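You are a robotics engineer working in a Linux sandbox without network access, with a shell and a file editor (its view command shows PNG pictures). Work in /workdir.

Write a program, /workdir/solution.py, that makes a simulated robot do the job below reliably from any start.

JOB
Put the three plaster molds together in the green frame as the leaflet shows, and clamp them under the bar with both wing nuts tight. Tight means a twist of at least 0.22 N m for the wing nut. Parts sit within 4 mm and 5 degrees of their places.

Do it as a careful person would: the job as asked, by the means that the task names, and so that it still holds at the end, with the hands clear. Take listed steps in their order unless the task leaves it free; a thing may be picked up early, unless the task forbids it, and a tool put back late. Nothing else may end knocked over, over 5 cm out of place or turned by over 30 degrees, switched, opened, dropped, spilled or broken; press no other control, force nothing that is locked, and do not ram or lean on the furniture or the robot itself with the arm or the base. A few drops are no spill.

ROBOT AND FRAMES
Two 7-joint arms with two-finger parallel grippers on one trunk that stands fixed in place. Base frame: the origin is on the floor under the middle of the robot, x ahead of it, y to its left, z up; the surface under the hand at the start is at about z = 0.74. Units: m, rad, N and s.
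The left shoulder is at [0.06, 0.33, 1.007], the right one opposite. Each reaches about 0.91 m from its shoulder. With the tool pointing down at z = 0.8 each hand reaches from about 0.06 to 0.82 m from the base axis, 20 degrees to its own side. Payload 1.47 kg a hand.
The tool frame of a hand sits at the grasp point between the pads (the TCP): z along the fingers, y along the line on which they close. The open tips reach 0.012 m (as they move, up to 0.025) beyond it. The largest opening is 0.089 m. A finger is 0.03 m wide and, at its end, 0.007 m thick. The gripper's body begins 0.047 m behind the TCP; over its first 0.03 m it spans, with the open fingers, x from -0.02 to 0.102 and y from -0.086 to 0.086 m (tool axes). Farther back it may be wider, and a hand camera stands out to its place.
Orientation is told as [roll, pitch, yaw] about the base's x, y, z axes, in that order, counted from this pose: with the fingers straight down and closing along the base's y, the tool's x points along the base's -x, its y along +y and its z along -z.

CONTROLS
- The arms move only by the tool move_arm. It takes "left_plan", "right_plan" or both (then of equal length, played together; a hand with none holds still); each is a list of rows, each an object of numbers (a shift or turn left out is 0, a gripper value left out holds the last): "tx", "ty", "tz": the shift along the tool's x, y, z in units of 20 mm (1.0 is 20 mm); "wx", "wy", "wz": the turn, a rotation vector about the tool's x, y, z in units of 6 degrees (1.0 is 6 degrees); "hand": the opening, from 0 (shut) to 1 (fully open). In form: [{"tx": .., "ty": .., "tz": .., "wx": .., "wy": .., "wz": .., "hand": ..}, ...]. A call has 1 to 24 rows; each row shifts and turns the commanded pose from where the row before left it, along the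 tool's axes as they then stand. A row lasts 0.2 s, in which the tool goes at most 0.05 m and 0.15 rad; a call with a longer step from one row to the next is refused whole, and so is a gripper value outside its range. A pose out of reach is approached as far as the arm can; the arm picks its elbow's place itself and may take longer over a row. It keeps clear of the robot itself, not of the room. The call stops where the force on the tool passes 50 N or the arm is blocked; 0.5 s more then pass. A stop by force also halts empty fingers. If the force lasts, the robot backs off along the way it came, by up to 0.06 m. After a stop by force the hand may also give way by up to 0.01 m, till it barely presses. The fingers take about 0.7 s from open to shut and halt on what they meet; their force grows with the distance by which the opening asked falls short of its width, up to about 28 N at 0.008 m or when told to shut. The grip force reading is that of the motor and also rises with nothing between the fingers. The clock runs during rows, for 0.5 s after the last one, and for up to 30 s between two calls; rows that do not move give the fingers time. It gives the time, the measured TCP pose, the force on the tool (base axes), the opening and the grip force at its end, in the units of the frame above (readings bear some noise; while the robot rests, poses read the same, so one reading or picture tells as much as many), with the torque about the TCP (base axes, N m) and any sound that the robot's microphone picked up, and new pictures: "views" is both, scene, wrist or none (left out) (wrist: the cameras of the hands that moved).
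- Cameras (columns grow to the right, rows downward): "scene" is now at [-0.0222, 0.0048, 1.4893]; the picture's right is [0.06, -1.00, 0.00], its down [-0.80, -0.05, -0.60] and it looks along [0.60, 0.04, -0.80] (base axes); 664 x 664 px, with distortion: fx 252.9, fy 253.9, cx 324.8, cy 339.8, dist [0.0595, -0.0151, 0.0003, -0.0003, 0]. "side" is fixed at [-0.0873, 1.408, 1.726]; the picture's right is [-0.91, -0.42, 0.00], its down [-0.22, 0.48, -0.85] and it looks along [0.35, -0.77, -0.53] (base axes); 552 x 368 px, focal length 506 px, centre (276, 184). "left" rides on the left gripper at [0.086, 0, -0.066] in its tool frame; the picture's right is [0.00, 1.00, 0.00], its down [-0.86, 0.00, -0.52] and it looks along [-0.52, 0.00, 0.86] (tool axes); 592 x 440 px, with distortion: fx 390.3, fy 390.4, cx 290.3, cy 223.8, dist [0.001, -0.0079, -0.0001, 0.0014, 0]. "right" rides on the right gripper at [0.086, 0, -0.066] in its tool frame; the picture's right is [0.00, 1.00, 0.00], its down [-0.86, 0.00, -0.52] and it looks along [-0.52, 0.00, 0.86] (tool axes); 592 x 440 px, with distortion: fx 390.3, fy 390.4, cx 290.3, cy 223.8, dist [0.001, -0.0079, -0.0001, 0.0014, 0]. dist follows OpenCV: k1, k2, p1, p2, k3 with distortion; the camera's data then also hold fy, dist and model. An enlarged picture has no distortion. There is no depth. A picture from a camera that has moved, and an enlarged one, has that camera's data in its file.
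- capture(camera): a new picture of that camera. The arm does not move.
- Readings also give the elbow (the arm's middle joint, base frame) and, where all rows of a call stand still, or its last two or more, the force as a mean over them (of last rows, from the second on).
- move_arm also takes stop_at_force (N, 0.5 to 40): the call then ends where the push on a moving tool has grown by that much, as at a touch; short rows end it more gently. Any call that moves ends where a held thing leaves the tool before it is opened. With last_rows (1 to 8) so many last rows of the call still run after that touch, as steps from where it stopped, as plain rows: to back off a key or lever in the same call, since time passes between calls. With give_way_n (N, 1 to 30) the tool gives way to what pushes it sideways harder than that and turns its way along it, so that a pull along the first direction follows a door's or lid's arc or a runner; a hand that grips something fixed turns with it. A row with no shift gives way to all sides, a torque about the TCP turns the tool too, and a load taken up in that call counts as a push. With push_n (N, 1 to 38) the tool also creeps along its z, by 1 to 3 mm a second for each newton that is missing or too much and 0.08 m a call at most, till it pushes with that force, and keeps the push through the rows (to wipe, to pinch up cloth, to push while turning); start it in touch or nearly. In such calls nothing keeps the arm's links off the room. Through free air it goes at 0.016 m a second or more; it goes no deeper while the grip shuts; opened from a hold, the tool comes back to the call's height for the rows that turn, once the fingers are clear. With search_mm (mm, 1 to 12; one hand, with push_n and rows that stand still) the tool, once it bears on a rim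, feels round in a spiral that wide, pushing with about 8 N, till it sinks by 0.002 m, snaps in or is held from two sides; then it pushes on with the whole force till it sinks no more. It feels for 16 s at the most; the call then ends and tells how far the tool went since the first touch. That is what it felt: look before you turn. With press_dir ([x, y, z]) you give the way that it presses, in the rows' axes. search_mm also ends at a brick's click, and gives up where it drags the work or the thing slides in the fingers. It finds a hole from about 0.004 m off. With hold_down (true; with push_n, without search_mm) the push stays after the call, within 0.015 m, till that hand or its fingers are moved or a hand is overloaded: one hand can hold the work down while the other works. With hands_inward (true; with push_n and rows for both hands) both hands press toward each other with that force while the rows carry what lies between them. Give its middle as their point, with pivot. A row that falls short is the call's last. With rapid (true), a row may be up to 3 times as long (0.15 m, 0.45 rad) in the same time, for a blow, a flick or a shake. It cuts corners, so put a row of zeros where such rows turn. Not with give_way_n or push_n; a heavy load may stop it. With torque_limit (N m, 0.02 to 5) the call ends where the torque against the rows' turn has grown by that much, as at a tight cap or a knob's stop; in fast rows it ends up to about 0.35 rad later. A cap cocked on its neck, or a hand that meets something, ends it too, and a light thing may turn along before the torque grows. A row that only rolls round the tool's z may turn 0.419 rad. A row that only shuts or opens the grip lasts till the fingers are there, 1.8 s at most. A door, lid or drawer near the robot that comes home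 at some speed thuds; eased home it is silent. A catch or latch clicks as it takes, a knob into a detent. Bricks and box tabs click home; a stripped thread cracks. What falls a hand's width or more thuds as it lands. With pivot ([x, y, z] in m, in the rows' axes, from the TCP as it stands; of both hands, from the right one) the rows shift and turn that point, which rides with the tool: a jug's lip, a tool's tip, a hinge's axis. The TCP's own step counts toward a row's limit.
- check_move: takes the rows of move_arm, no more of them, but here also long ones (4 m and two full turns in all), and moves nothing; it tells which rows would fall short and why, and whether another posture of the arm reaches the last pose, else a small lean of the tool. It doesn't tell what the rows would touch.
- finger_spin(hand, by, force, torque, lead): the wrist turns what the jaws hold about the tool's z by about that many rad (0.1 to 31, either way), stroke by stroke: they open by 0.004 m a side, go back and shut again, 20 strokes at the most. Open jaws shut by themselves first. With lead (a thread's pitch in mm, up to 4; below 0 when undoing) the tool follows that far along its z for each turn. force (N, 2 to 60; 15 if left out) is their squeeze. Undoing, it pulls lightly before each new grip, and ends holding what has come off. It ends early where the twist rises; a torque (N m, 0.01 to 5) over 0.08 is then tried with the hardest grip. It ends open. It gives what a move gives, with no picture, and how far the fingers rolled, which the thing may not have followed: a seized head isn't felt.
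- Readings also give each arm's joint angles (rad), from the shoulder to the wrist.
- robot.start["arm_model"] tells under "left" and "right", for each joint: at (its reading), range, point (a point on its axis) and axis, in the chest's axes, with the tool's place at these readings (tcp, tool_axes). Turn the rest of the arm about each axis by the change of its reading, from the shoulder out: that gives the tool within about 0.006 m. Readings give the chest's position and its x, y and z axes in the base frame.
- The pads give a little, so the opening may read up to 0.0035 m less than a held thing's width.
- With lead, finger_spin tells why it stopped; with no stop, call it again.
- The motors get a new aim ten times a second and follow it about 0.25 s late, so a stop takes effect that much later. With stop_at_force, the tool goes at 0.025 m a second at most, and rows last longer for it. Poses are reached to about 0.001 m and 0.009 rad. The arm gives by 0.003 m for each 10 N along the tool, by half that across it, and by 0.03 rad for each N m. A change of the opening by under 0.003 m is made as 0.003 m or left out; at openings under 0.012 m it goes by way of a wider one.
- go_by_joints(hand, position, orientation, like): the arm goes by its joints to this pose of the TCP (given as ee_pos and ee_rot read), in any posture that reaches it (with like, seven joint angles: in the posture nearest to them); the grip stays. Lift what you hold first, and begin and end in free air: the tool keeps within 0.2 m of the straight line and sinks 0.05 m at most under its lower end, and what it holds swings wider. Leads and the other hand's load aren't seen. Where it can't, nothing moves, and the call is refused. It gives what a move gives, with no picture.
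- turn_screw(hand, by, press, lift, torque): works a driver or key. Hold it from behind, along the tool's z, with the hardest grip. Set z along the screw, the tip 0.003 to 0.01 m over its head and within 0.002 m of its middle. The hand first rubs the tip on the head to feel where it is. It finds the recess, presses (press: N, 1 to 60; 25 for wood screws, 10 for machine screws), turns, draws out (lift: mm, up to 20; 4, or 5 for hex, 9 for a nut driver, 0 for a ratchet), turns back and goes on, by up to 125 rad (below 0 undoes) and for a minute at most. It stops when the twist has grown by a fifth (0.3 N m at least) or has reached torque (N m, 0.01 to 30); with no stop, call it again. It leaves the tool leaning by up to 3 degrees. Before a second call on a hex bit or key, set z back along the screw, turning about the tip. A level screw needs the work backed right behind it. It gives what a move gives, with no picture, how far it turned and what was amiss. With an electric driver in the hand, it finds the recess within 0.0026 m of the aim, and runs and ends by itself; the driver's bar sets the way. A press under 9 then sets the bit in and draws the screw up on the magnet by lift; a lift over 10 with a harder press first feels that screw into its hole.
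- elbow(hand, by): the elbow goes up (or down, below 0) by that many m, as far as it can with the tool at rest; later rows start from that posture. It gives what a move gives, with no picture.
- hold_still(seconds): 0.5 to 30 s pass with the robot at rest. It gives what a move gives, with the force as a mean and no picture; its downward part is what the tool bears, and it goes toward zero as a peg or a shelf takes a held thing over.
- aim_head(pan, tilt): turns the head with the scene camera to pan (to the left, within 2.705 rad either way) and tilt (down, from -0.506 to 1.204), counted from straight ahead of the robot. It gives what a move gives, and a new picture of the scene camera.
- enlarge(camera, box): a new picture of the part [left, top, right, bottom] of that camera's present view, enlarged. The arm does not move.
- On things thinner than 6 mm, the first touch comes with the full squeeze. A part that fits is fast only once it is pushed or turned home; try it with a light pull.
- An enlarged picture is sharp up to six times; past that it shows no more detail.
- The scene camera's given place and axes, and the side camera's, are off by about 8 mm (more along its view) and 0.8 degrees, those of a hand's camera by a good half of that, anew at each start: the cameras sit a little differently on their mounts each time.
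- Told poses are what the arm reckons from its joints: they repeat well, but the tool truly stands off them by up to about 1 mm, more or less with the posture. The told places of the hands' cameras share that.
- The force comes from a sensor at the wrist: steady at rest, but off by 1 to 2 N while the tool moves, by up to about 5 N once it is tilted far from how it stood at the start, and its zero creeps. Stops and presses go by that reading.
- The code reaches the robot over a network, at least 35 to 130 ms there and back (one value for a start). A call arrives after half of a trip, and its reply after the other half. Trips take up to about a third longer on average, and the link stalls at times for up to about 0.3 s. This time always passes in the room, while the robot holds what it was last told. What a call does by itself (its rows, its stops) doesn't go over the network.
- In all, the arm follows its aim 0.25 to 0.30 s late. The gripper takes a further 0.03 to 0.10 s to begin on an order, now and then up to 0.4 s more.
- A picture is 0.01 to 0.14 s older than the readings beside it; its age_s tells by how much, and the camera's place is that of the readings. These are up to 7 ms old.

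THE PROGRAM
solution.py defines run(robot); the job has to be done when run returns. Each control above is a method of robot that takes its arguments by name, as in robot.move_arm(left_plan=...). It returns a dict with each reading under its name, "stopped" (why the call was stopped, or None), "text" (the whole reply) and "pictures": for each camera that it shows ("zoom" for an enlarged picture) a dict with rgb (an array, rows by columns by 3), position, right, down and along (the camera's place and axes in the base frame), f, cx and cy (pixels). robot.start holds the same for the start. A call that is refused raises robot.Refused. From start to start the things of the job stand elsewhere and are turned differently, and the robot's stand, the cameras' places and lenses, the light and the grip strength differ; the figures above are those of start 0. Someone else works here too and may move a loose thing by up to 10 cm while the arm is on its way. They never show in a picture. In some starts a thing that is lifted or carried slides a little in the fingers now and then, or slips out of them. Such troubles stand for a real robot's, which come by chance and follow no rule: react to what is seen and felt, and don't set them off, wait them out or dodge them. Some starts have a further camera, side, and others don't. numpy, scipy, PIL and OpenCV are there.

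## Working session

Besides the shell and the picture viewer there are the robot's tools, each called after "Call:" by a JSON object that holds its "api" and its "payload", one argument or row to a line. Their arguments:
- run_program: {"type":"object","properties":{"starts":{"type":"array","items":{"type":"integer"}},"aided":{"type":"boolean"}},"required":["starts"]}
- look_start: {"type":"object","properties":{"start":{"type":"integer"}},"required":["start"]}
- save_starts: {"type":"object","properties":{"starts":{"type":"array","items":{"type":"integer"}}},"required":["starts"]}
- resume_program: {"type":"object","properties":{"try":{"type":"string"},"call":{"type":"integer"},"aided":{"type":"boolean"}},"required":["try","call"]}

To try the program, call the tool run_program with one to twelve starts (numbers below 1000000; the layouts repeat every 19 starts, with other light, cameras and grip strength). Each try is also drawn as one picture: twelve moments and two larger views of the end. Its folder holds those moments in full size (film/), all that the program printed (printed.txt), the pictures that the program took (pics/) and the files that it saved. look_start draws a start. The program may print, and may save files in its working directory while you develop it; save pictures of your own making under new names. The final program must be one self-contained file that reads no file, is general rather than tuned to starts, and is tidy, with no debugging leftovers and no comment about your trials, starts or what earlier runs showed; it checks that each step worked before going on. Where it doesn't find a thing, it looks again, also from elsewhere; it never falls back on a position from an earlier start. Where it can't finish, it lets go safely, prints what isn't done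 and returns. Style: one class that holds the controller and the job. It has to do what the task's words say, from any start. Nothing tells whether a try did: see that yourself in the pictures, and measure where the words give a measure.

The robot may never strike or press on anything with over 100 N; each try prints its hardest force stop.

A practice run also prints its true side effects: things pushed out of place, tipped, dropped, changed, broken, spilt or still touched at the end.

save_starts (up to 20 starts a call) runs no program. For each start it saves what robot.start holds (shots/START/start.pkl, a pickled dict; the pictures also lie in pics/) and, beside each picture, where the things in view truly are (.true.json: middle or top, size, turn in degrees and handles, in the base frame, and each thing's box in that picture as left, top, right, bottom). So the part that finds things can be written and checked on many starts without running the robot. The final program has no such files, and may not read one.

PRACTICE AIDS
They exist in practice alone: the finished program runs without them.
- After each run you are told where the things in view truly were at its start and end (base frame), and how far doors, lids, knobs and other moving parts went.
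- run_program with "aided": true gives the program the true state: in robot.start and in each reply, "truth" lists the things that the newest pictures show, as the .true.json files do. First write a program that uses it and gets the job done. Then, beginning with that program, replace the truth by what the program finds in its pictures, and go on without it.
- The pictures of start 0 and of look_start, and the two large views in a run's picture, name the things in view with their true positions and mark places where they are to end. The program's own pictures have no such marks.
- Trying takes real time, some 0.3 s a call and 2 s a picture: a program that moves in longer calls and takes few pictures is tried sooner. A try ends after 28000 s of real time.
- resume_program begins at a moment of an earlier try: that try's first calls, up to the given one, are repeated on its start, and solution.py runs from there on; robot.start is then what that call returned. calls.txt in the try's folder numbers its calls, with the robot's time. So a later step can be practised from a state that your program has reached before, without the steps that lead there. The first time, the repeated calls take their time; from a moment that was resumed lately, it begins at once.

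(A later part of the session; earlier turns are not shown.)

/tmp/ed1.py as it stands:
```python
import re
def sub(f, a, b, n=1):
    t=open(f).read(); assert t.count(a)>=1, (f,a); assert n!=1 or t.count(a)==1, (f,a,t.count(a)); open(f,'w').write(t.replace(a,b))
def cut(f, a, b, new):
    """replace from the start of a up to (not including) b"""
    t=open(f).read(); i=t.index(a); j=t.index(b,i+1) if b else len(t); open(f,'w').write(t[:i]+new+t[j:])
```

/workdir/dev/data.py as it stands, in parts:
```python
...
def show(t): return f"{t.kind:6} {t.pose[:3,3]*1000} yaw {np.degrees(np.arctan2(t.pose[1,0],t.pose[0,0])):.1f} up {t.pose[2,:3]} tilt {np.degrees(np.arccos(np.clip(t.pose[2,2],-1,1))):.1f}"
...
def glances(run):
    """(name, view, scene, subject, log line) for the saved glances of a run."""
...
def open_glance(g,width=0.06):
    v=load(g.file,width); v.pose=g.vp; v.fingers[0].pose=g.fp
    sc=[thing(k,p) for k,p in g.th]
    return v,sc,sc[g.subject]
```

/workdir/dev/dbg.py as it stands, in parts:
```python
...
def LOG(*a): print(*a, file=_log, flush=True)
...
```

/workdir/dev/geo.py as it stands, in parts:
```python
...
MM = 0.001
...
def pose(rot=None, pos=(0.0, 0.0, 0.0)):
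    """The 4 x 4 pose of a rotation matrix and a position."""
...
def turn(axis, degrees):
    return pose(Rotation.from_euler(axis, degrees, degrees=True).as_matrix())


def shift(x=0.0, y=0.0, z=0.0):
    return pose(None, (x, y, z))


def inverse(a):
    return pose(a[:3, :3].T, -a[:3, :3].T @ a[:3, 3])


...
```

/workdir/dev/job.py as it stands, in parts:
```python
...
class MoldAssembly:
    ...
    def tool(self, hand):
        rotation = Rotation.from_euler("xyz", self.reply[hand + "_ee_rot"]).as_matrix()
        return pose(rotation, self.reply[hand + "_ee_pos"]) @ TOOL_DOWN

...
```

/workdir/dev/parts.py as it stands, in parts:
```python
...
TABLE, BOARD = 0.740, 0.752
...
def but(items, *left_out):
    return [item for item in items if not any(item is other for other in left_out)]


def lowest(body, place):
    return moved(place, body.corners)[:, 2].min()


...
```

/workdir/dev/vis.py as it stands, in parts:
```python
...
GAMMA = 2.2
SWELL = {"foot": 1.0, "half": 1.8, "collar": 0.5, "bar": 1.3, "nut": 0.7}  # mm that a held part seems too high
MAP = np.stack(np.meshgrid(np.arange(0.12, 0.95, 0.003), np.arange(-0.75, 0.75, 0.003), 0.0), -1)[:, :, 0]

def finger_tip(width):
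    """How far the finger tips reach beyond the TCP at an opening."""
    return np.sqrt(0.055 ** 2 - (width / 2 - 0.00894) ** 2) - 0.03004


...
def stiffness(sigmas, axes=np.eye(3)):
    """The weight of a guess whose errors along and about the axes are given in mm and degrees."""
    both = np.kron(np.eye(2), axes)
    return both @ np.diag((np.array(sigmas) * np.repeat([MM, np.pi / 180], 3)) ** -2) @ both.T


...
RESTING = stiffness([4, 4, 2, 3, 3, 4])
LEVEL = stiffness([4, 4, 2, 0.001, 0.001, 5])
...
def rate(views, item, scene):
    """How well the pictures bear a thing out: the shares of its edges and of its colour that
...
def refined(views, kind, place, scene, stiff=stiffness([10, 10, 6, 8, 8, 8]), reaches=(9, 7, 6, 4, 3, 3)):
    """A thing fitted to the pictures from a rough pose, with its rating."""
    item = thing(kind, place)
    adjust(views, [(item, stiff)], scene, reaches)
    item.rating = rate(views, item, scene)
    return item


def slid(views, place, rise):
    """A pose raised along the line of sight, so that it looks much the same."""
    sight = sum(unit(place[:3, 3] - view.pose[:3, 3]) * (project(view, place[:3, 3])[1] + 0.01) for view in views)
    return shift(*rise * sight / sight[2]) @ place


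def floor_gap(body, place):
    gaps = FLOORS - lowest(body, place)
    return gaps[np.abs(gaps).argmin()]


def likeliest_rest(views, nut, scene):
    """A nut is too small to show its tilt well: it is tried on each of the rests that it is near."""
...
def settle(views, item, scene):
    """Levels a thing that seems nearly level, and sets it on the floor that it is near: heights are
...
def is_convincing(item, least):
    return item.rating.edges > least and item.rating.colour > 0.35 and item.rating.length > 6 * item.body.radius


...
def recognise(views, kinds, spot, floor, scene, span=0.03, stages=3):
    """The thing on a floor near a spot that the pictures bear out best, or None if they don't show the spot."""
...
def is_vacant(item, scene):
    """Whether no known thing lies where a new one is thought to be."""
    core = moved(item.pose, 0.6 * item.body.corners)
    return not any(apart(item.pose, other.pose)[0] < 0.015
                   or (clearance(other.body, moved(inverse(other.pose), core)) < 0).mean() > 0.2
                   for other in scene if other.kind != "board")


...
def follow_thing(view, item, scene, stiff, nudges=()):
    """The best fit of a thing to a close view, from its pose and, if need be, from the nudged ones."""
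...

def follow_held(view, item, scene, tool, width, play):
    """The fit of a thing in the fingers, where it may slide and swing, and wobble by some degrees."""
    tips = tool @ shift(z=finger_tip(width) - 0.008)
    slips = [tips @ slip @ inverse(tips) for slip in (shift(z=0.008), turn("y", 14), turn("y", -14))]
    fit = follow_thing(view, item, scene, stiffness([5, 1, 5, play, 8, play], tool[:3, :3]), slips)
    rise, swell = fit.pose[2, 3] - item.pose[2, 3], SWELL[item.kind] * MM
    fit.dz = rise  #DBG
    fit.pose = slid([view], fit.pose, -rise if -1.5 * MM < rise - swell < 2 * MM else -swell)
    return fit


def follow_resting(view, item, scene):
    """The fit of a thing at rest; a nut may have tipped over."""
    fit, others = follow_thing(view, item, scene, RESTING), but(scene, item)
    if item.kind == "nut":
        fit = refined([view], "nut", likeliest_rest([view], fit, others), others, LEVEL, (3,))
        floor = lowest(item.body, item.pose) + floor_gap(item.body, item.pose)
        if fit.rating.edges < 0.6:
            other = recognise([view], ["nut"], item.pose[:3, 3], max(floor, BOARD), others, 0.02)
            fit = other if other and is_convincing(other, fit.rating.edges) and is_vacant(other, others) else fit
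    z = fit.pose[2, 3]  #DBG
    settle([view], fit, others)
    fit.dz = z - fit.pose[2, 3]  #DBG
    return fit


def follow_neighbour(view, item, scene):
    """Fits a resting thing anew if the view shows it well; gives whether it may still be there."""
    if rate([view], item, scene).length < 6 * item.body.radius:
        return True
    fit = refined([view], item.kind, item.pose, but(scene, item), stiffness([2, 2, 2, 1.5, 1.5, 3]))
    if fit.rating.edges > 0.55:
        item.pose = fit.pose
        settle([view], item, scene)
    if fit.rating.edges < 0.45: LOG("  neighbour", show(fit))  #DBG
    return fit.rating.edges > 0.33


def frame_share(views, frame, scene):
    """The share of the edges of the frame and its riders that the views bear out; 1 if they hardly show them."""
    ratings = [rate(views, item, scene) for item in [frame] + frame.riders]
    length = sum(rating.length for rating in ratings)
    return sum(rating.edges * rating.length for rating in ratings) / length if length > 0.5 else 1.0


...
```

```bash
cd /workdir/dev; mkdir -p bak2; cp *.py bak2/; cat > /tmp/e1.py <<'EOF'
exec(open('/tmp/ed1.py').read())
# ---- vision
sub('vis.py','SWELL = {"foot": 1.0, "half": 1.8, "collar": 0.5, "bar": 1.3, "nut": 0.7}  # mm that a held part seems too high\n','SWELL = 0.5 * MM  # bright parts seem a little large, and so a little high\n')
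cut('vis.py','def follow_held','def frame_share','''def follow_held(view, item, scene, tool, width, play):
    """The fit of a thing in the fingers, where it may slide and swing, and wobble by some degrees.
    A change in height is trusted only if it is clear; a nut is too small to show one."""
    tips = tool @ shift(z=finger_tip(width) - 0.008)
    slips = [tips @ slip @ inverse(tips) for slip in (shift(z=0.008), turn("y", 14), turn("y", -14))]
    fit = follow_thing(view, item, scene, stiffness([5, 1, 5, play, 8, play], tool[:3, :3]), slips)
    rise = fit.pose[2, 3] - item.pose[2, 3] - SWELL
    fit.dz = rise + SWELL  #DBG
    doubt = 1.0 if item.kind == "nut" else np.exp(-(rise / (1.6 * MM)) ** 2)
    fit.pose = slid([view], fit.pose, -SWELL - doubt * rise)
    return fit


def tippings(item):
    """The ways in which a block may have tipped, with one side on a rim."""
    base = item.pose @ shift(z=item.body.low[2])
    return [base @ shift(z=0.002) @ turn(axis, angle) @ inverse(base) for axis in "xy" for angle in (-7, 7)]


def follow_resting(view, item, scene):
    """The fit of a thing at rest; a nut may have tipped over."""
    others = but(scene, item)
    fit = follow_thing(view, item, scene, RESTING, tippings(item) if item.kind != "nut" else ())
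    if item.kind == "nut":
        fit = refined([view], "nut", likeliest_rest([view], fit, others), others, LEVEL, (3,))
        floor = lowest(item.body, item.pose) + floor_gap(item.body, item.pose)
        if fit.rating.edges < 0.68:
            other = recognise([view], ["nut"], item.pose[:3, 3], max(floor, BOARD), others, 0.02)
            better = other and is_convincing(other, fit.rating.edges + 0.04) and is_vacant(other, others)
            fit = other if better else fit
    z = fit.pose[2, 3]  #DBG
    settle([view], fit, others)
    fit.dz = z - fit.pose[2, 3]  #DBG
    return fit


def follow_screwed(view, nut, scene):
    """The fit of a nut on its stud, at the height that it was left at."""
    fit = follow_thing(view, nut, scene, LEVEL)
    fit.dz = fit.pose[2, 3] - nut.pose[2, 3]  #DBG
    fit.pose = slid([view], fit.pose, nut.pose[2, 3] - fit.pose[2, 3])
    return fit


def follow_neighbour(view, item, scene):
    """Fits a resting thing anew if the view shows it well; gives whether it may still be there."""
    if rate([view], item, scene).length < 6 * item.body.radius:
        return True
    fit = refined([view], item.kind, item.pose, but(scene, item), stiffness([2, 2, 2, 1.5, 1.5, 3]))
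    if fit.rating.edges < 0.55 and item.slot is not None:
        LOG("  neighbour first", show(fit))  #DBG
        fit = max(fit, follow_thing(view, item, scene, RESTING, tippings(item)), key=merit)
    if fit.rating.edges > 0.55:
        item.pose = fit.pose
        settle([view], item, scene)
    if fit.rating.edges < 0.45: LOG("  neighbour", show(fit))  #DBG
    return fit.rating.edges > 0.33


''')
EOF
python /tmp/e1.py; cat > /tmp/t2.py <<'EOF'
from data import *
G=glances('/workdir/runs/016_start3')
v,sc,it=open_glance(G['g034'],0.068)
it.pose=shift(0.4847,-0.0879,0.8153)@turn('z',-90)
t=time.time(); f=follow_resting(v,it,sc); print(show(f),f.rating,time.time()-t)
for n in ('g044','g045','g060','g062','g063','g070'):
    v,sc,it=open_glance(G[n],0.052 if 'held' in G[n].line else 0.068)
    o=min([t for t in sc if t.kind=='half'],key=lambda t:np.linalg.norm(t.pose[:3,3]-(0.482,-0.088,0.812)))
    o.pose=shift(0.4825,-0.0875,0.812)@turn('z',-90.5); o.slot=1
    t=time.time(); r=follow_neighbour(v,o,sc); print(n,r,show(o),rate([v],o,sc),round(time.time()-t,1))
EOF
./py /tmp/t2.py
```

```text
half   [481.64 -87.5  814.74] yaw -90.0 up [0.   0.15 0.99] tilt 8.4 namespace(edges=np.float64(0.7386553383824574), colour=np.float64(0.9959677419354839), length=0.6175) 0.2228682041168213
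g044 True half   [483.4  -89.3  814.71] yaw -90.0 up [0.   0.14 0.99] tilt 8.2 namespace(edges=np.float64(0.8109085369767496), colour=np.float64(0.10379461136972774), length=0.34500000000000003) 0.2
g045 True half   [482.66 -88.93 814.74] yaw -90.0 up [0.01 0.14 0.99] tilt 8.1 namespace(edges=np.float64(0.8119332096320049), colour=np.float64(0.4221238316114977), length=0.6950000000000001) 0.1
g060 True half   [479.51 -87.81 813.99] yaw -90.2 up [0.   0.1  0.99] tilt 5.8 namespace(edges=np.float64(0.5926316282865264), colour=np.float64(0.9884453781512605), length=0.4175) 0.1
g062 True half   [479.59 -87.86 814.12] yaw -90.2 up [0.   0.11 0.99] tilt 6.3 namespace(edges=np.float64(0.5926003236671987), colour=np.float64(0.9691633175009136), length=0.4) 0.1
g063 True half   [480.5  -87.83 814.6 ] yaw -90.2 up [0.01 0.13 0.99] tilt 7.7 namespace(edges=np.float64(0.5788385916646058), colour=np.float64(0.9787935556388161), length=0.39) 0.4
g070 True half   [480.37 -87.57 814.64] yaw -90.1 up [0.   0.14 0.99] tilt 8.1 namespace(edges=np.float64(0.698798260437346), colour=np.float64(0.8757741347905283), length=0.455) 0.3
```

```bash
cd /workdir/dev && ls && wc -l geo.py parts.py vis.py kin.py plan.py job.py && cat build.py && cat job.py
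```

```text
b3.py
bak1
bak2
base.py
build.py
collect.py
data.py
dbg.py
dimfit.py
geo.py
job.py
kin.py
lg
meas.py
models.py
mont.py
parts.py
plan.py
py
t1.py
vis.py
vis_old.py
x_reach.py
x_track.py
  159 geo.py
  143 parts.py
  546 vis.py
  100 kin.py
  349 plan.py
  675 job.py
 1972 total
import sys,re
final='final' in sys.argv
extra=[a for a in sys.argv[1:] if a.endswith('.py')]
out=[]
for f in ['geo.py','parts.py','vis.py','kin.py','plan.py','job.py']+([] if final else ['dbg.py'])+extra:
    t=open('/workdir/dev/'+f).read()
    t=re.sub(r'^from (geo|kin|vis|parts|plan|job) import \*\n','',t,flags=re.M)
    if final: t=re.sub(r'^.*#DBG\n','',t,flags=re.M)
    out.append(t.strip('\n'))
open('/workdir/solution.py','w').write('\n\n\n'.join(out)+'\n')
from geo import *
from parts import *
from vis import *
from kin import *
from plan import *
# ---------------------------------------------------------------- the job

FULL_OPENING, PITCH = 0.0888, 1.25 * MM
CAMERA = shift(0.086, 0, -0.066) @ turn("y", -31.1) @ turn("z", 90)
SURVEY = ((-0.03, 0.0, 0.45, 45, 55), (-0.03, 0.33, 0.42, 90, 80), (0.03, 0.33, 0.42, 180, 90),
          (-0.06, 0.08, 0.44, 180, 88), (-0.05, 0.05, 0.38, 270, 60), (-0.12, 0.30, 0.42, 270, 78))
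RETRIES = np.array([(0, 0), (0, 0), (1, 0), (-1, 0), (0, 1), (0, -1), (2, 0), (-2, 0)]) * MM
INSPECTION = ((0, 0, 0.32, 70, 62), (0, 0, 0.33, 180, 88), (0, 0, 0.32, 280, 65))


class MoldAssembly:
    """Finds the parts, sets them in the frame in the leaflet's order, and tightens the nuts."""

    def __init__(self, robot):
        self.robot, self.reply = robot, robot.start
        chest = pose(np.array(self.reply["chest axes"]).T, self.reply["chest position"])
        self.chains = {hand: arm_chain(self.reply["arm_model"][hand], chest) for hand in SIDE}
        self.aims = {hand: self.tool(hand) for hand in SIDE}
        self.mounts = {hand: np.eye(4) for hand in SIDE}
        self.scene, self.clutter, self.frame, self.board = [], [], None, None
        self.busy, self.load, self.misses, self.seen = None, None, [], 0

    # ------------------------------------------------------------ moving

    def tool(self, hand):
        rotation = Rotation.from_euler("xyz", self.reply[hand + "_ee_rot"]).as_matrix()
        return pose(rotation, self.reply[hand + "_ee_pos"]) @ TOOL_DOWN

    def opening(self, hand):
        return self.reply[hand + "_gripper_width"]

    def joints(self, hand):
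        return np.array(self.reply[hand + "_joint angles"])

    def site(self, *left_out):
        return make_site(but(self.scene, *left_out) + self.clutter, self.misses)

    def send(self, hand, rows, **options):
        """Plays rows; gives whether nothing stopped them."""
        for first in range(0, len(rows), 24):
            self.reply = self.robot.move_arm(**{hand + "_plan": rows[first:first + 24]}, **options)
            if self.reply["stopped"]:
                LOG("  stop", self.reply["stopped"].split(";")[0].replace("the force on the tool changed by as much as was asked", "force"), np.round(self.reply[hand + "_contact_force"], 1), np.round(self.reply[hand + "_ft_torque"], 3))  #DBG
                self.aims[hand] = self.tool(hand)
                return False
        return True

    def drive(self, hand, poses, **options):
        """Moves through the poses; gives whether the hand came to the last one."""
        if not self.send(hand, rows_of(self.aims[hand], poses) + [{}], **options):
            return False
        distance, angle = apart(self.tool(hand), poses[-1])
        if distance > 0.002 or angle > 0.8: LOG("  off", round(distance * 1000, 1), round(angle, 2))  #DBG
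        share = 0.5 if distance < 0.003 and angle < 1 else 1.0
        self.aims[hand] = nudged(poses[-1], share * offset_of(self.tool(hand), poses[-1]))
        return distance < 0.005 and angle < 2

    def poise(self, hand, goal):
        """Takes a short step, and corrects it until the hand stands exactly over the goal."""
        for _ in range(3):
            if not self.feel(hand, goal, slow=0.0) or np.hypot(*(self.tool(hand) - goal)[:2, 3]) < 0.6 * MM:
                break

    def feel(self, hand, goal, force=6.0, slow=0.008):
        """Moves straight to the goal, gently over the last stretch; gives whether it met nothing."""
        way = goal[:3, 3] - self.aims[hand][:3, 3]
        near = shift(*-unit(way) * min(slow, np.linalg.norm(way))) @ goal
        poses = glide(self.aims[hand], near) + (glide(near, goal, step=0.0015) if slow else [])
        return self.drive(hand, poses, stop_at_force=force)

    def grip(self, hand, width):
        self.send(hand, [{"hand": float(np.clip(width / FULL_OPENING, 0, 1))}])

    def envelope(self, hand):
        """Points, in the tool's frame, on the hand and on what it holds."""
        points = hand_skin(round(self.opening(hand), 3))
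        if self.load is None:
            return points
        return np.r_[points, moved(self.load.seat, self.load.item.body.points)]

    def raise_elbow(self, hand):
        """Keeps the elbow up, clear of the walls and in the posture that moves are planned for."""
        sag = elbow_sag(self.chains[hand], self.joints(hand))
        if sag > 0.006:
            before = self.joints(hand), self.tool(hand), self.reply["t"], self.reply[hand + "_elbow"]  #DBG
            self.reply = self.robot.elbow(hand=hand, by=float(sag + 0.02))
            LOG("  elbow", hand, round(sag, 3), round(elbow_sag(self.chains[hand], self.joints(hand)), 3), np.degrees(before[0]).round(), np.degrees(self.joints(hand)).round(), np.round(before[3], 2), np.round(apart(before[1], self.tool(hand)), 4), round(self.reply["t"] - before[2], 1), self.reply["stopped"])  #DBG

    def travel(self, hand, goal, close=False):
        """Goes to a pose over whatever lies between: well over it, or close and feeling its way."""
        if self.busy not in (None, hand):
            self.park()
        self.busy, site = hand, self.site(*[self.load.item] if self.load else [])
        top, margin = (site.tight, 0.002) if close else (np.maximum(site.wide, 65), 0.02)
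        for _ in range(2):
            poses = passage(top, margin, self.chains[hand], self.joints(hand), self.aims[hand], goal,
                            self.envelope(hand))
            arrived = self.drive(hand, poses, **{"stop_at_force": 8} if close else {})
            if self.reply["stopped"]:
                break
            if not close:
                self.raise_elbow(hand)
            if arrived:
                return True
            LOG("  short", np.degrees(self.joints(hand)).round(), np.degrees(postures(self.chains[hand], goal[None])[0][0]).round(), goal[:3, 3].round(3), goal[:3, 2].round(2), self.reply["text"][:300].replace("\n", " "))  #DBG
        return False

    def above(self, hand, tool, margin):
        """The tool pose, raised till the hand and its load are a margin clear of everything."""
        site = self.site(*[self.load.item] if self.load else [])
        return shift(z=max(0.0, depth_in(site.easy, carried(tool, self.envelope(hand))) + margin)) @ tool

    def withdraw(self, hand, distance):
        """Leaves a grasp the way the fingers came."""
        start = self.aims[hand]
        near = backed_off(start, min(0.012, distance / 2))
        return self.drive(hand, glide(start, near, step=0.005) + glide(near, backed_off(start, distance), step=0.02))

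    def park(self):
        if self.busy:
            self.travel(self.busy, shift(0.27, 0.45 * SIDE[self.busy], 1.12) @ turn("z", 180) @ TOOL_DOWN)
            self.busy = None

    # ------------------------------------------------------------ looking

    def view(self, hand):
        picture = self.robot.capture(camera=hand)["pictures"][hand]
        view = make_view(picture, hand, self.tool(hand), self.opening(hand))
        view.pose = view.told @ self.mounts[hand]
        if self.load:
            self.load.item.pose = self.tool(hand) @ self.load.seat
        return view

    def tour(self, hand, centre, stations):
        """Views of the table around a centre, each from as near to its station as the arm can get."""
        views, chain = [], self.chains[hand]
        self.grip(hand, FULL_OPENING)
        for x, y, distance, yaw, slope in stations:
            eye = (shift(centre[0] + x, centre[1] + SIDE[hand] * y, BOARD) @ turn("z", SIDE[hand] * yaw + 90)
                   @ turn("x", 90 + slope) @ shift(z=-distance))
            tool = self.above(hand, eye @ inverse(CAMERA), 0.03)
            inward = unit((chain.points[0] + (0.4, 0, 0) - tool[:3, 3]) * (1, 1, 0))
            tools = np.array([shift(*step * inward) @ tool for step in np.arange(0, 0.16, 0.03)])
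            reachable = postures(chain, tools)[1] > 0
            if reachable.any() and self.travel(hand, tools[reachable.argmax()]):
                views.append(self.view(hand))
        return views

    def overview(self):
        """A view from the head that shows the frame, and where that lies."""
        for pan, tilt in ((0, 0.93), (0.4, 0.8), (-0.4, 0.8), (0, 0.6)):
            self.reply = self.robot.aim_head(pan=pan, tilt=tilt)
            view = make_view(self.reply["pictures"]["scene"])
            cells = patch_of([view], "green", [])
            if cells is not None:
                return view, cells.mean(0)
        raise RuntimeError("the frame is nowhere to be seen")

    def survey(self):
        """Looks the whole table over with both hands."""
        LOG("SURVEY t", self.reply["t"])  #DBG
        self.park()
        overview, centre = self.overview()
        views = [view for hand in SIDE for view in self.tour(hand, centre, SURVEY)]
        if self.scene:
            self.revise(views, on_table(self.board))
            return
        self.scene, self.clutter = find_setting(views, overview, self.mounts), find_rag(views)
        if not self.scene:
            raise RuntimeError("the hands' cameras don't show the frame")
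        self.frame, self.board = self.scene[:2]
        find_parts(views, self.scene, on_table(self.board))
        loose = [(item, RESTING) for item in self.scene if item.kind in ("foot", "half", "collar")]
        adjust(views, loose + [(self.frame, FLAT)], self.scene, (5, 4, 3), 0.5, self.mounts)
        self.frame.pose = shift(*self.frame.pose[:2, 3], BOARD) @ turn("z", heading(self.frame.pose))
        for item in self.parts():
            settle(views, item, self.scene)
        self.take_stock()
        LOG("mounts", {h: (to_twist(m) * 1000).round(1) for h, m in self.mounts.items()})  #DBG
        for item in self.scene: LOG("   ", show(item))  #DBG

    def revise(self, views, allowed):
        """Follows what the views still show, forgets what they don't, and adds what is lacking."""
        known, share = self.frame.pose, follow_frame(views, self.frame, self.scene)
        found = find_by_colour(views, "frame", []) if share < 0.55 else None
        if found:
            set_pose(self.frame, found.pose)
            adjust(views, [(self.frame, SLIDING)], self.scene, (16, 12, 9))
            if follow_frame(views, self.frame, self.scene) < share + 0.05:
                set_pose(self.frame, known)
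        for item in [item for item in self.parts() if not self.is_fast(item)]:
            others = but(self.scene, item)
            fit = refined(views, item.kind, item.pose, others, RESTING)
            if item.kind == "nut":
                fit = refined(views, "nut", likeliest_rest(views, fit, others), others, LEVEL, (3,))
            if fit.rating.length > 5 * item.body.radius:
                LOG("  revise", show(fit))  #DBG
                item.pose = fit.pose
                settle(views, item, self.scene)
                if fit.rating.edges < (0.42 if fit.rating.colour > 0.3 and item.kind != "nut" else 0.55):
                    self.forget(item)
        count = len(self.scene)  #DBG
        if lacking(self.scene, ["bar"]):
            bar = find_by_colour(views, "bar", self.scene)
            bar = bar and refined(views, "bar", bar.pose, self.scene)
            self.scene += [bar] if bar and bar.rating.edges > 0.45 else []
        for _, kind, places in self.open_slots():
            for slot in places:
                if lacking(self.scene, [kind]):
                    fit = refined(views, kind, self.frame.pose @ slot, self.scene, RESTING)
                    self.scene += [fit] if is_convincing(fit, 0.65) and is_vacant(fit, self.scene) else []
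        find_parts(views, self.scene, allowed)
        for item in self.scene[count:]: LOG("  found", show(item))  #DBG
        self.take_stock()

    def look_for(self, spot):
        """Looks around a spot where something is amiss, and farther if a part is still lacking."""
        LOG("LOOK FOR", spot.round(3), lacking(self.scene, KINDS), "t", self.reply["t"])  #DBG
        hand = "left" if spot[1] > 0 else "right"
        near = np.linalg.norm(MAP[..., :2] - spot[:2], axis=2) < 0.2
        self.revise(self.tour(hand, spot, INSPECTION), on_table(self.board) & near)
        if len(self.scene) < self.seen:
            self.survey()
        self.seen = len(self.scene)

    def glance(self, hand, item):
        """Fits a part, and what is near it, to a new picture; gives whether that shows them as expected."""
        view, expected = self.view(hand), item.pose
        by_frame = (np.abs(moved(inverse(self.frame.pose), item.pose[:3, 3])[:2]) < (0.27, 0.16)).all()
        frame_seen = not by_frame or follow_frame([view], self.frame, self.scene) > 0.42
        if self.is_fast(item):
            fit = refined([view], item.kind, item.pose, but(self.scene, item), RESTING)
            fit.dz = 0.0  #DBG
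        elif self.load:
            fit = follow_held(view, item, self.scene, self.tool(hand), self.load.width, self.load.play)
        else:
            fit = follow_resting(view, item, self.scene)
        LOG("  glance", "held" if self.load else "", show(fit, False), "e%.2f c%.2f l%.2f" % (fit.rating.edges, fit.rating.colour, fit.rating.length), "moved", (offset_of(fit.pose, expected) * np.repeat([1000, 57.3], 3)).round(1), "dz", round(1000 * fit.dz, 1))  #DBG
        seen = frame_seen and fit.rating.edges > (0.5 if item.kind == "nut" else 0.4)
        if seen and not self.is_fast(item):
            item.pose = fit.pose
        for other in but(self.parts(), item):
            if seen and apart(other.pose, item.pose)[0] < 0.1 and not self.is_fast(other):
                seen = follow_neighbour(view, other, self.scene) or other.slot is None
        SAVE(view, self.scene)  #DBG
        return seen

    def review(self, hand, item):
        """Steps back from a part and sees how it lies."""
        if not (self.travel(hand, self.above(hand, self.aims[hand] @ shift(z=-0.03), 0.01))
                and self.glance(hand, item)):
            self.look_for(item.pose[:3, 3])
        self.take_stock()

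    # ------------------------------------------------------------ keeping stock

    def parts(self):
        return [item for item in self.scene if item.kind in GRASPS]
< truncated lines 306-421 >
...] < tool[2, 3] + 0.004:
            self.grip(hand, 0.0)
            error = (inverse(tool) @ self.tool(hand))[:3, 3]
            LOG("  width", self.opening(hand), round(hold.width, 4), (1000 * error).round(1))  #DBG
            if self.is_holding(hand, hold.width, 0.004 + 0.006 * hold.rough):
                self.load = Record(item=item, hand=hand, seat=shift(-error[0], 0, -error[2]) @ inverse(hold.tool),
                                   width=round(self.opening(hand), 3), play=0.5 if hold.final else 6.0)
                return True
            self.grip(hand, hold.width + 2 * gap)
        self.withdraw(hand, 0.06)
        return False

    def let_go(self):
        """Opens the fingers as far as there is room, and withdraws."""
        hand, item = self.load.hand, self.load.item
        width = round(self.opening(hand), 3)
        roomy = depth_in(self.site(item).easy, carried(self.tool(hand), hand_skin(width))) < 0
        item.pose, self.load = self.tool(hand) @ self.load.seat, None
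        self.grip(hand, width + (0.016 if roomy else 0.008))
        self.withdraw(hand, 0.05)

    def check_load(self):
        """Sees how the part sits in the fingers; gives whether it is still there."""
        load = self.load
        if not self.is_holding(load.hand, load.width) or not self.glance(load.hand, load.item):
            return False
        load.seat = inverse(self.tool(load.hand)) @ load.item.pose
        return True

    def present_hold(self):
        return Record(hand=self.load.hand, tool=inverse(self.load.seat), width=self.load.width, cost=0.0)

    def set_down(self, move):
        """Lowers the load on to the board and lets it go; gives whether it came to that. If the part
        doesn't sit in the fingers as planned, the move is planned anew."""
        load, hand = self.load, self.load.hand
        for fresh in (False, True):
            tool = move.target @ move.hold.tool
            if not (self.travel(hand, self.above(hand, shift(z=0.025) @ tool, 0.012))
                    and self.is_holding(hand, load.width)):
                return False
            self.check_load()
            as_planned = alike(load.item.kind, load.seat, inverse(move.hold.tool), 0.005, 7)
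            better = not (as_planned or fresh) and move.by(self.present_hold())
            if not better:
                break
            move = better
            LOG("  anew", round(move.cost, 1), move.target[:3, 3].round(3), round(lean_of(move.target @ move.hold.tool)))  #DBG
        self.feel(hand, shift(z=BOARD - 0.006 - lowest(load.item.body, tool @ load.seat)) @ tool, 3.0, 0.018)
        LOG("  down at", (1000 * (self.tool(hand) @ self.load.seat - move.target)[:3, 3]).round(1))  #DBG
        self.let_go()
        load.item.pose = move.rest if as_planned else load.item.pose
        return True

    def put_aside(self):
        """Sets the load down on a free spot; gives whether it came to that."""
        load, site = self.load, self.site(self.load.item)
        if not self.is_holding(load.hand, load.width):
            return False
        load.item.pose = self.tool(load.hand) @ load.seat
        move = move_aside(site, self.chains, free_spots(site, load.item), load.item, [self.present_hold()])
        LOG("  aside", move and move.target[:3, 3].round(3))  #DBG
        return move is not None and self.set_down(move)

    def line_up(self, tool_at, aside, lead):
        """Brings the load over its slot, by what the camera sees of both; gives whether it is there."""
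        hand = self.load.hand
        for _ in range(4):
            if not self.check_load():
                return False
            level = tool_at(0, aside, lead)
            if depth_in(self.site(self.load.item).top, carried(tool_at(), hand_skin(self.load.width))) > MM:
                return False
            gaps = np.abs(offset_of(self.tool(hand), level))
            if (gaps < (0.005, 0.005, 0.012, 0.03, 0.03, 0.03)).all():
                return True
            raised = shift(z=max(0.0, self.aims[hand][2, 3] - level[2, 3])) @ level
            self.drive(hand, glide(self.aims[hand], raised) + glide(raised, level), stop_at_force=6.0)
        return False

    def insert(self, move):
        """Seats the load in its slot, and leaves the fingers on it; gives whether it went home."""
        hand, kind = self.load.hand, move.item.kind
        spin = inverse(self.goal_in(kind, move.slot)) @ move.target
        if kind == "nut":
            joints = postures(self.chains[hand], (move.target @ inverse(self.load.seat))[None])[0][0]
            spin = spin @ turn("z", np.degrees(self.chains[hand].sense * joints[6]) + 90)

        def tool_at(x=0.0, y=0.0, z=0.0):
            return self.goal_in(kind, move.slot) @ shift(x, y, z) @ spin @ inverse(self.load.seat)

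        lead, aside = 0.036 if kind == "bar" else 0.012, 0.004 * (kind == "half")
        if not self.travel(hand, self.above(hand, tool_at(0, aside, lead), 0.01)):
            return False
        for attempt, (x, y) in enumerate(RETRIES):
            if not self.line_up(tool_at, aside, lead):
                return False
            self.poise(hand, tool_at(x, y + 0.1 * aside, lead - 0.003))
            LOG("  poised", (offset_of(self.tool(hand), tool_at(x, y + 0.1 * aside, lead - 0.003)) * np.repeat([1000, 57.3], 3)).round(1))  #DBG
            for force in (4.0,) if kind == "nut" else (6.0, 10.0):
                self.feel(hand, tool_at(x, y + 0.1 * aside, -0.004), force, 0.012)
                height = self.tool(hand)[2, 3] - tool_at()[2, 3]
                LOG("  height", (offset_of(self.tool(hand), tool_at()) * np.repeat([1000, 57.3], 3)).round(1))  #DBG
                if height < 1.8 * MM:
                    break
            if self.start_thread(hand) if kind == "nut" and height < 0.004 else height < (2.4 + 0.15 * attempt) * MM:
                return True
            self.drive(hand, glide(self.aims[hand], shift(z=max(lead - height, 0.005)) @ self.aims[hand], step=0.005))
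        return False

    def deliver(self, move):
        """Takes the load to its slot or to its spot on the board, and leaves it; gives whether it got there."""
        hand, item = self.load.hand, move.item
        if not self.drive(hand, glide(self.aims[hand], shift(z=0.015) @ self.aims[hand], step=0.005)):
            return False
        if not move.final:
            return self.set_down(move)
        if not self.insert(move) or (item.kind == "nut" and not self.run_down(hand)):
            return False
        if item.kind == "nut":
            item.slot, item.hold, self.load.seat = move.slot, move.hold, inverse(move.hold.tool)
        self.misses = []
        self.let_go()
        return True

    def carry_out(self, move):
        """Makes a move and sees how the part then lies; where something is amiss, it looks around."""
        hand, item, known = move.hold.hand, move.item, move.item.pose
        LOG("MOVE", show(item, False), hand, "final" if move.final else "park", round(move.cost, 1), "w", round(move.hold.width, 4), "rough" * move.hold.rough, "lean", round(lean_of(item.pose @ move.hold.tool)), round(lean_of(move.target @ move.hold.tool)), "to", move.target[:3, 3].round(3), "t", self.reply["t"])  #DBG
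        if not self.approach(item, move.hold):
            self.misses.append(bearing(item) @ move.hold.tool)
            self.look_for(item.pose[:3, 3])
        elif not alike(item.kind, known, item.pose, 0.012, 12):
            self.take_stock()
        elif not self.take(item, move.hold):
            self.misses.append(bearing(item) @ move.hold.tool)
            self.review(hand, item)
        elif self.deliver(move):
            self.review(hand, item)
            if move.final and item.kind != "nut": LOG("  misfit", (np.array(self.misfit(item, move.slot)) * (1000, 1000, 1)).round(1))  #DBG
        else:
            self.misses.append(move.target @ move.hold.tool)
            if self.put_aside():
                self.review(hand, item)
                self.look_for(move.target[:3, 3])
            else:
                spot = self.tool(hand)[:3, 3]
                self.get_rid_of_load()
                self.forget(item)
                self.look_for(spot)

    def get_rid_of_load(self):
        """Lowers what may still be in the fingers until it rests, and lets it go."""
        hand = self.load.hand
        if self.is_holding(hand, self.load.width):
            self.feel(hand, shift(z=TABLE - self.aims[hand][2, 3]) @ self.aims[hand], 4.0)
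            self.let_go()
        else:
            self.load = None
            self.withdraw(hand, 0.06)

    # ------------------------------------------------------------ screwing

    def roll(self, hand, degrees, pace, pitch=0.0, **options):
        """Turns the tool about its own axis, so many degrees a row; gives whether nothing stopped it."""
        start = self.aims[hand]
        poses = [start @ turn("z", a) @ shift(z=pitch * a / 360)
                 for a in np.linspace(0, degrees, int(abs(degrees) / pace) + 2)[1:]]
        if not self.send(hand, rows_of(start, poses), **options):
            return False
        self.aims[hand] = poses[-1]
        return True

    def stroke_left(self, hand):
        """How far (degrees) the wrist can still turn a nut clockwise."""
        return 150 - np.degrees(self.chains[hand].sense * self.joints(hand)[6])

    def start_thread(self, hand):
        """Turns a nut on to its stud under a light push; gives whether it then bears a pull."""
        self.roll(hand, 180, 12, push_n=4)
        self.aims[hand] = start = self.tool(hand)
        caught = not self.feel(hand, shift(z=0.004) @ start, 3.0) and self.is_holding(hand, self.load.width)
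        LOG("  thread", caught, (1000 * (self.tool(hand) - start)[:3, 3]).round(1), round(self.stroke_left(hand)))  #DBG
        if caught:
            self.drive(hand, [start])
        else:
            self.roll(hand, -180, 20)
        return caught

    def regrip(self, hand, degrees=-180):
        """Lets go of a nut's wings and takes them again half a turn off; gives whether it has them."""
        self.grip(hand, 0.058)
        self.roll(hand, degrees, 23)
        self.grip(hand, 0.0)
        LOG("  regrip", self.opening(hand), np.round(self.reply[hand + "_contact_force"], 1), np.round(self.reply[hand + "_ft_torque"], 3), self.tool(hand)[:3, 3].round(4))  #DBG
        return self.is_holding(hand, self.load.width)

    def run_down(self, hand):
        """Screws a started nut down to a little over the bar; gives whether it stayed on its stud."""
        for _ in range(8):
            if not self.regrip(hand):
                return False
            if not self.roll(hand, 180, 20, PITCH, torque_limit=0.15):
                break
        return True

    def twist(self, hand, zero, torque, most):
        """Turns the nut in the fingers, by so many degrees at most, until it resists with the torque;
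        gives the degrees that it went."""
        turned, pace = 0.0, 8 if torque < 0.11 else 3
        while turned < most:
            if self.stroke_left(hand) < 12 * pace and not self.regrip(hand):
                break
            start, wanting = self.tool(hand), torque - (self.reply[hand + "_ft_torque"][2] - zero)
            free = wanting > 0.02 and self.roll(hand, 11 * pace, pace, PITCH, torque_limit=float(wanting))
            turned += apart(start, self.tool(hand))[1]
            LOG("  twist", torque, round(turned, 1), "wanting", round(wanting, 3), "now", round(self.reply[hand + "_ft_torque"][2] - zero, 3), self.opening(hand), np.round(self.reply[hand + "_contact_force"], 1), round(self.stroke_left(hand)))  #DBG
            if not free:
                return turned
        raise RuntimeError("a wing nut doesn't get tight")

    def draw_down(self, nut, torque, most):
        """Takes a nut on its stud by the wings and twists it; gives the degrees that it went."""
        hand = nut.hold.hand
        holds = [Record(**dict(vars(nut.hold), tool=spin @ nut.hold.tool)) for spin in KINDS["nut"].spins]
        angles = postures(self.chains[hand], np.array([nut.pose @ hold.tool for hold in holds]))[0][:, 6]
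        hold = holds[np.abs(self.chains[hand].sense * angles + 0.6).argmin()]
        LOG("DRAW", show(nut, False), hand, torque, "t", self.reply["t"])  #DBG
        for _ in range(3):
            if self.approach(nut, hold):
                zero = self.reply[hand + "_ft_torque"][2]
                if self.take(nut, hold):
                    break
            self.look_for(nut.pose[:3, 3])
        else:
            raise RuntimeError("a wing nut can't be taken on its stud")
        turned = self.twist(hand, zero, torque, most)
        if torque < 0.11:
            if self.stroke_left(hand) > 165:
                self.regrip(hand, 180)
            self.roll(hand, -150, 20, PITCH)
        self.load.seat = inverse(hold.tool)
        self.let_go()
        return turned

    def tighten(self):
        """Draws the nuts down in turns, so that the bar stays level, until neither gives any more."""
        second, first = sorted((item for item in self.parts() if item.kind == "nut"),
                               key=lambda nut: nut.hold.hand != self.busy)
        self.draw_down(second, 0.1, 3000)
        self.draw_down(first, 0.12, 3000)
        self.draw_down(second, 0.2, 400)
        self.draw_down(first, 0.32, 200)
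        for nut in (second, first) * 2:
            if self.draw_down(nut, 0.32, 200) < 8 and nut is first:
                break

    # ------------------------------------------------------------ the whole

    def assemble(self):
        fresh = True
        for _ in range(90):
            steps = self.open_slots()
            if not steps:
                return
            move = self.choose(*steps[0][1:])
            if move:
                self.carry_out(move)
            elif fresh:
                raise RuntimeError("no way was found to go on with the " + steps[0][0])
            else:
                self.survey()
            fresh = move is None
        raise RuntimeError("too many tries")

    def run(self):
        try:
            for hand in SIDE:
                self.drive(hand, glide(self.aims[hand], shift(z=1.12 - self.aims[hand][2, 3]) @ self.aims[hand]))
                self.busy = hand
                self.park()
            self.survey()
            self.seen = len(self.scene)
            self.assemble()
            self.tighten()
            print("The molds are together and clamped.")
        except (RuntimeError, self.robot.Refused) as trouble:
            steps = [name for name, _, _ in self.open_slots()] if self.frame else list(STEPS)
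            print("Stopped, as %s. Not done: %s." % (trouble, ", ".join(steps + ["tightening"])))
            if self.load:
                self.get_rid_of_load()
        self.park()
        STATE(self)  #DBG


def run(robot):
    MoldAssembly(robot).run()
```

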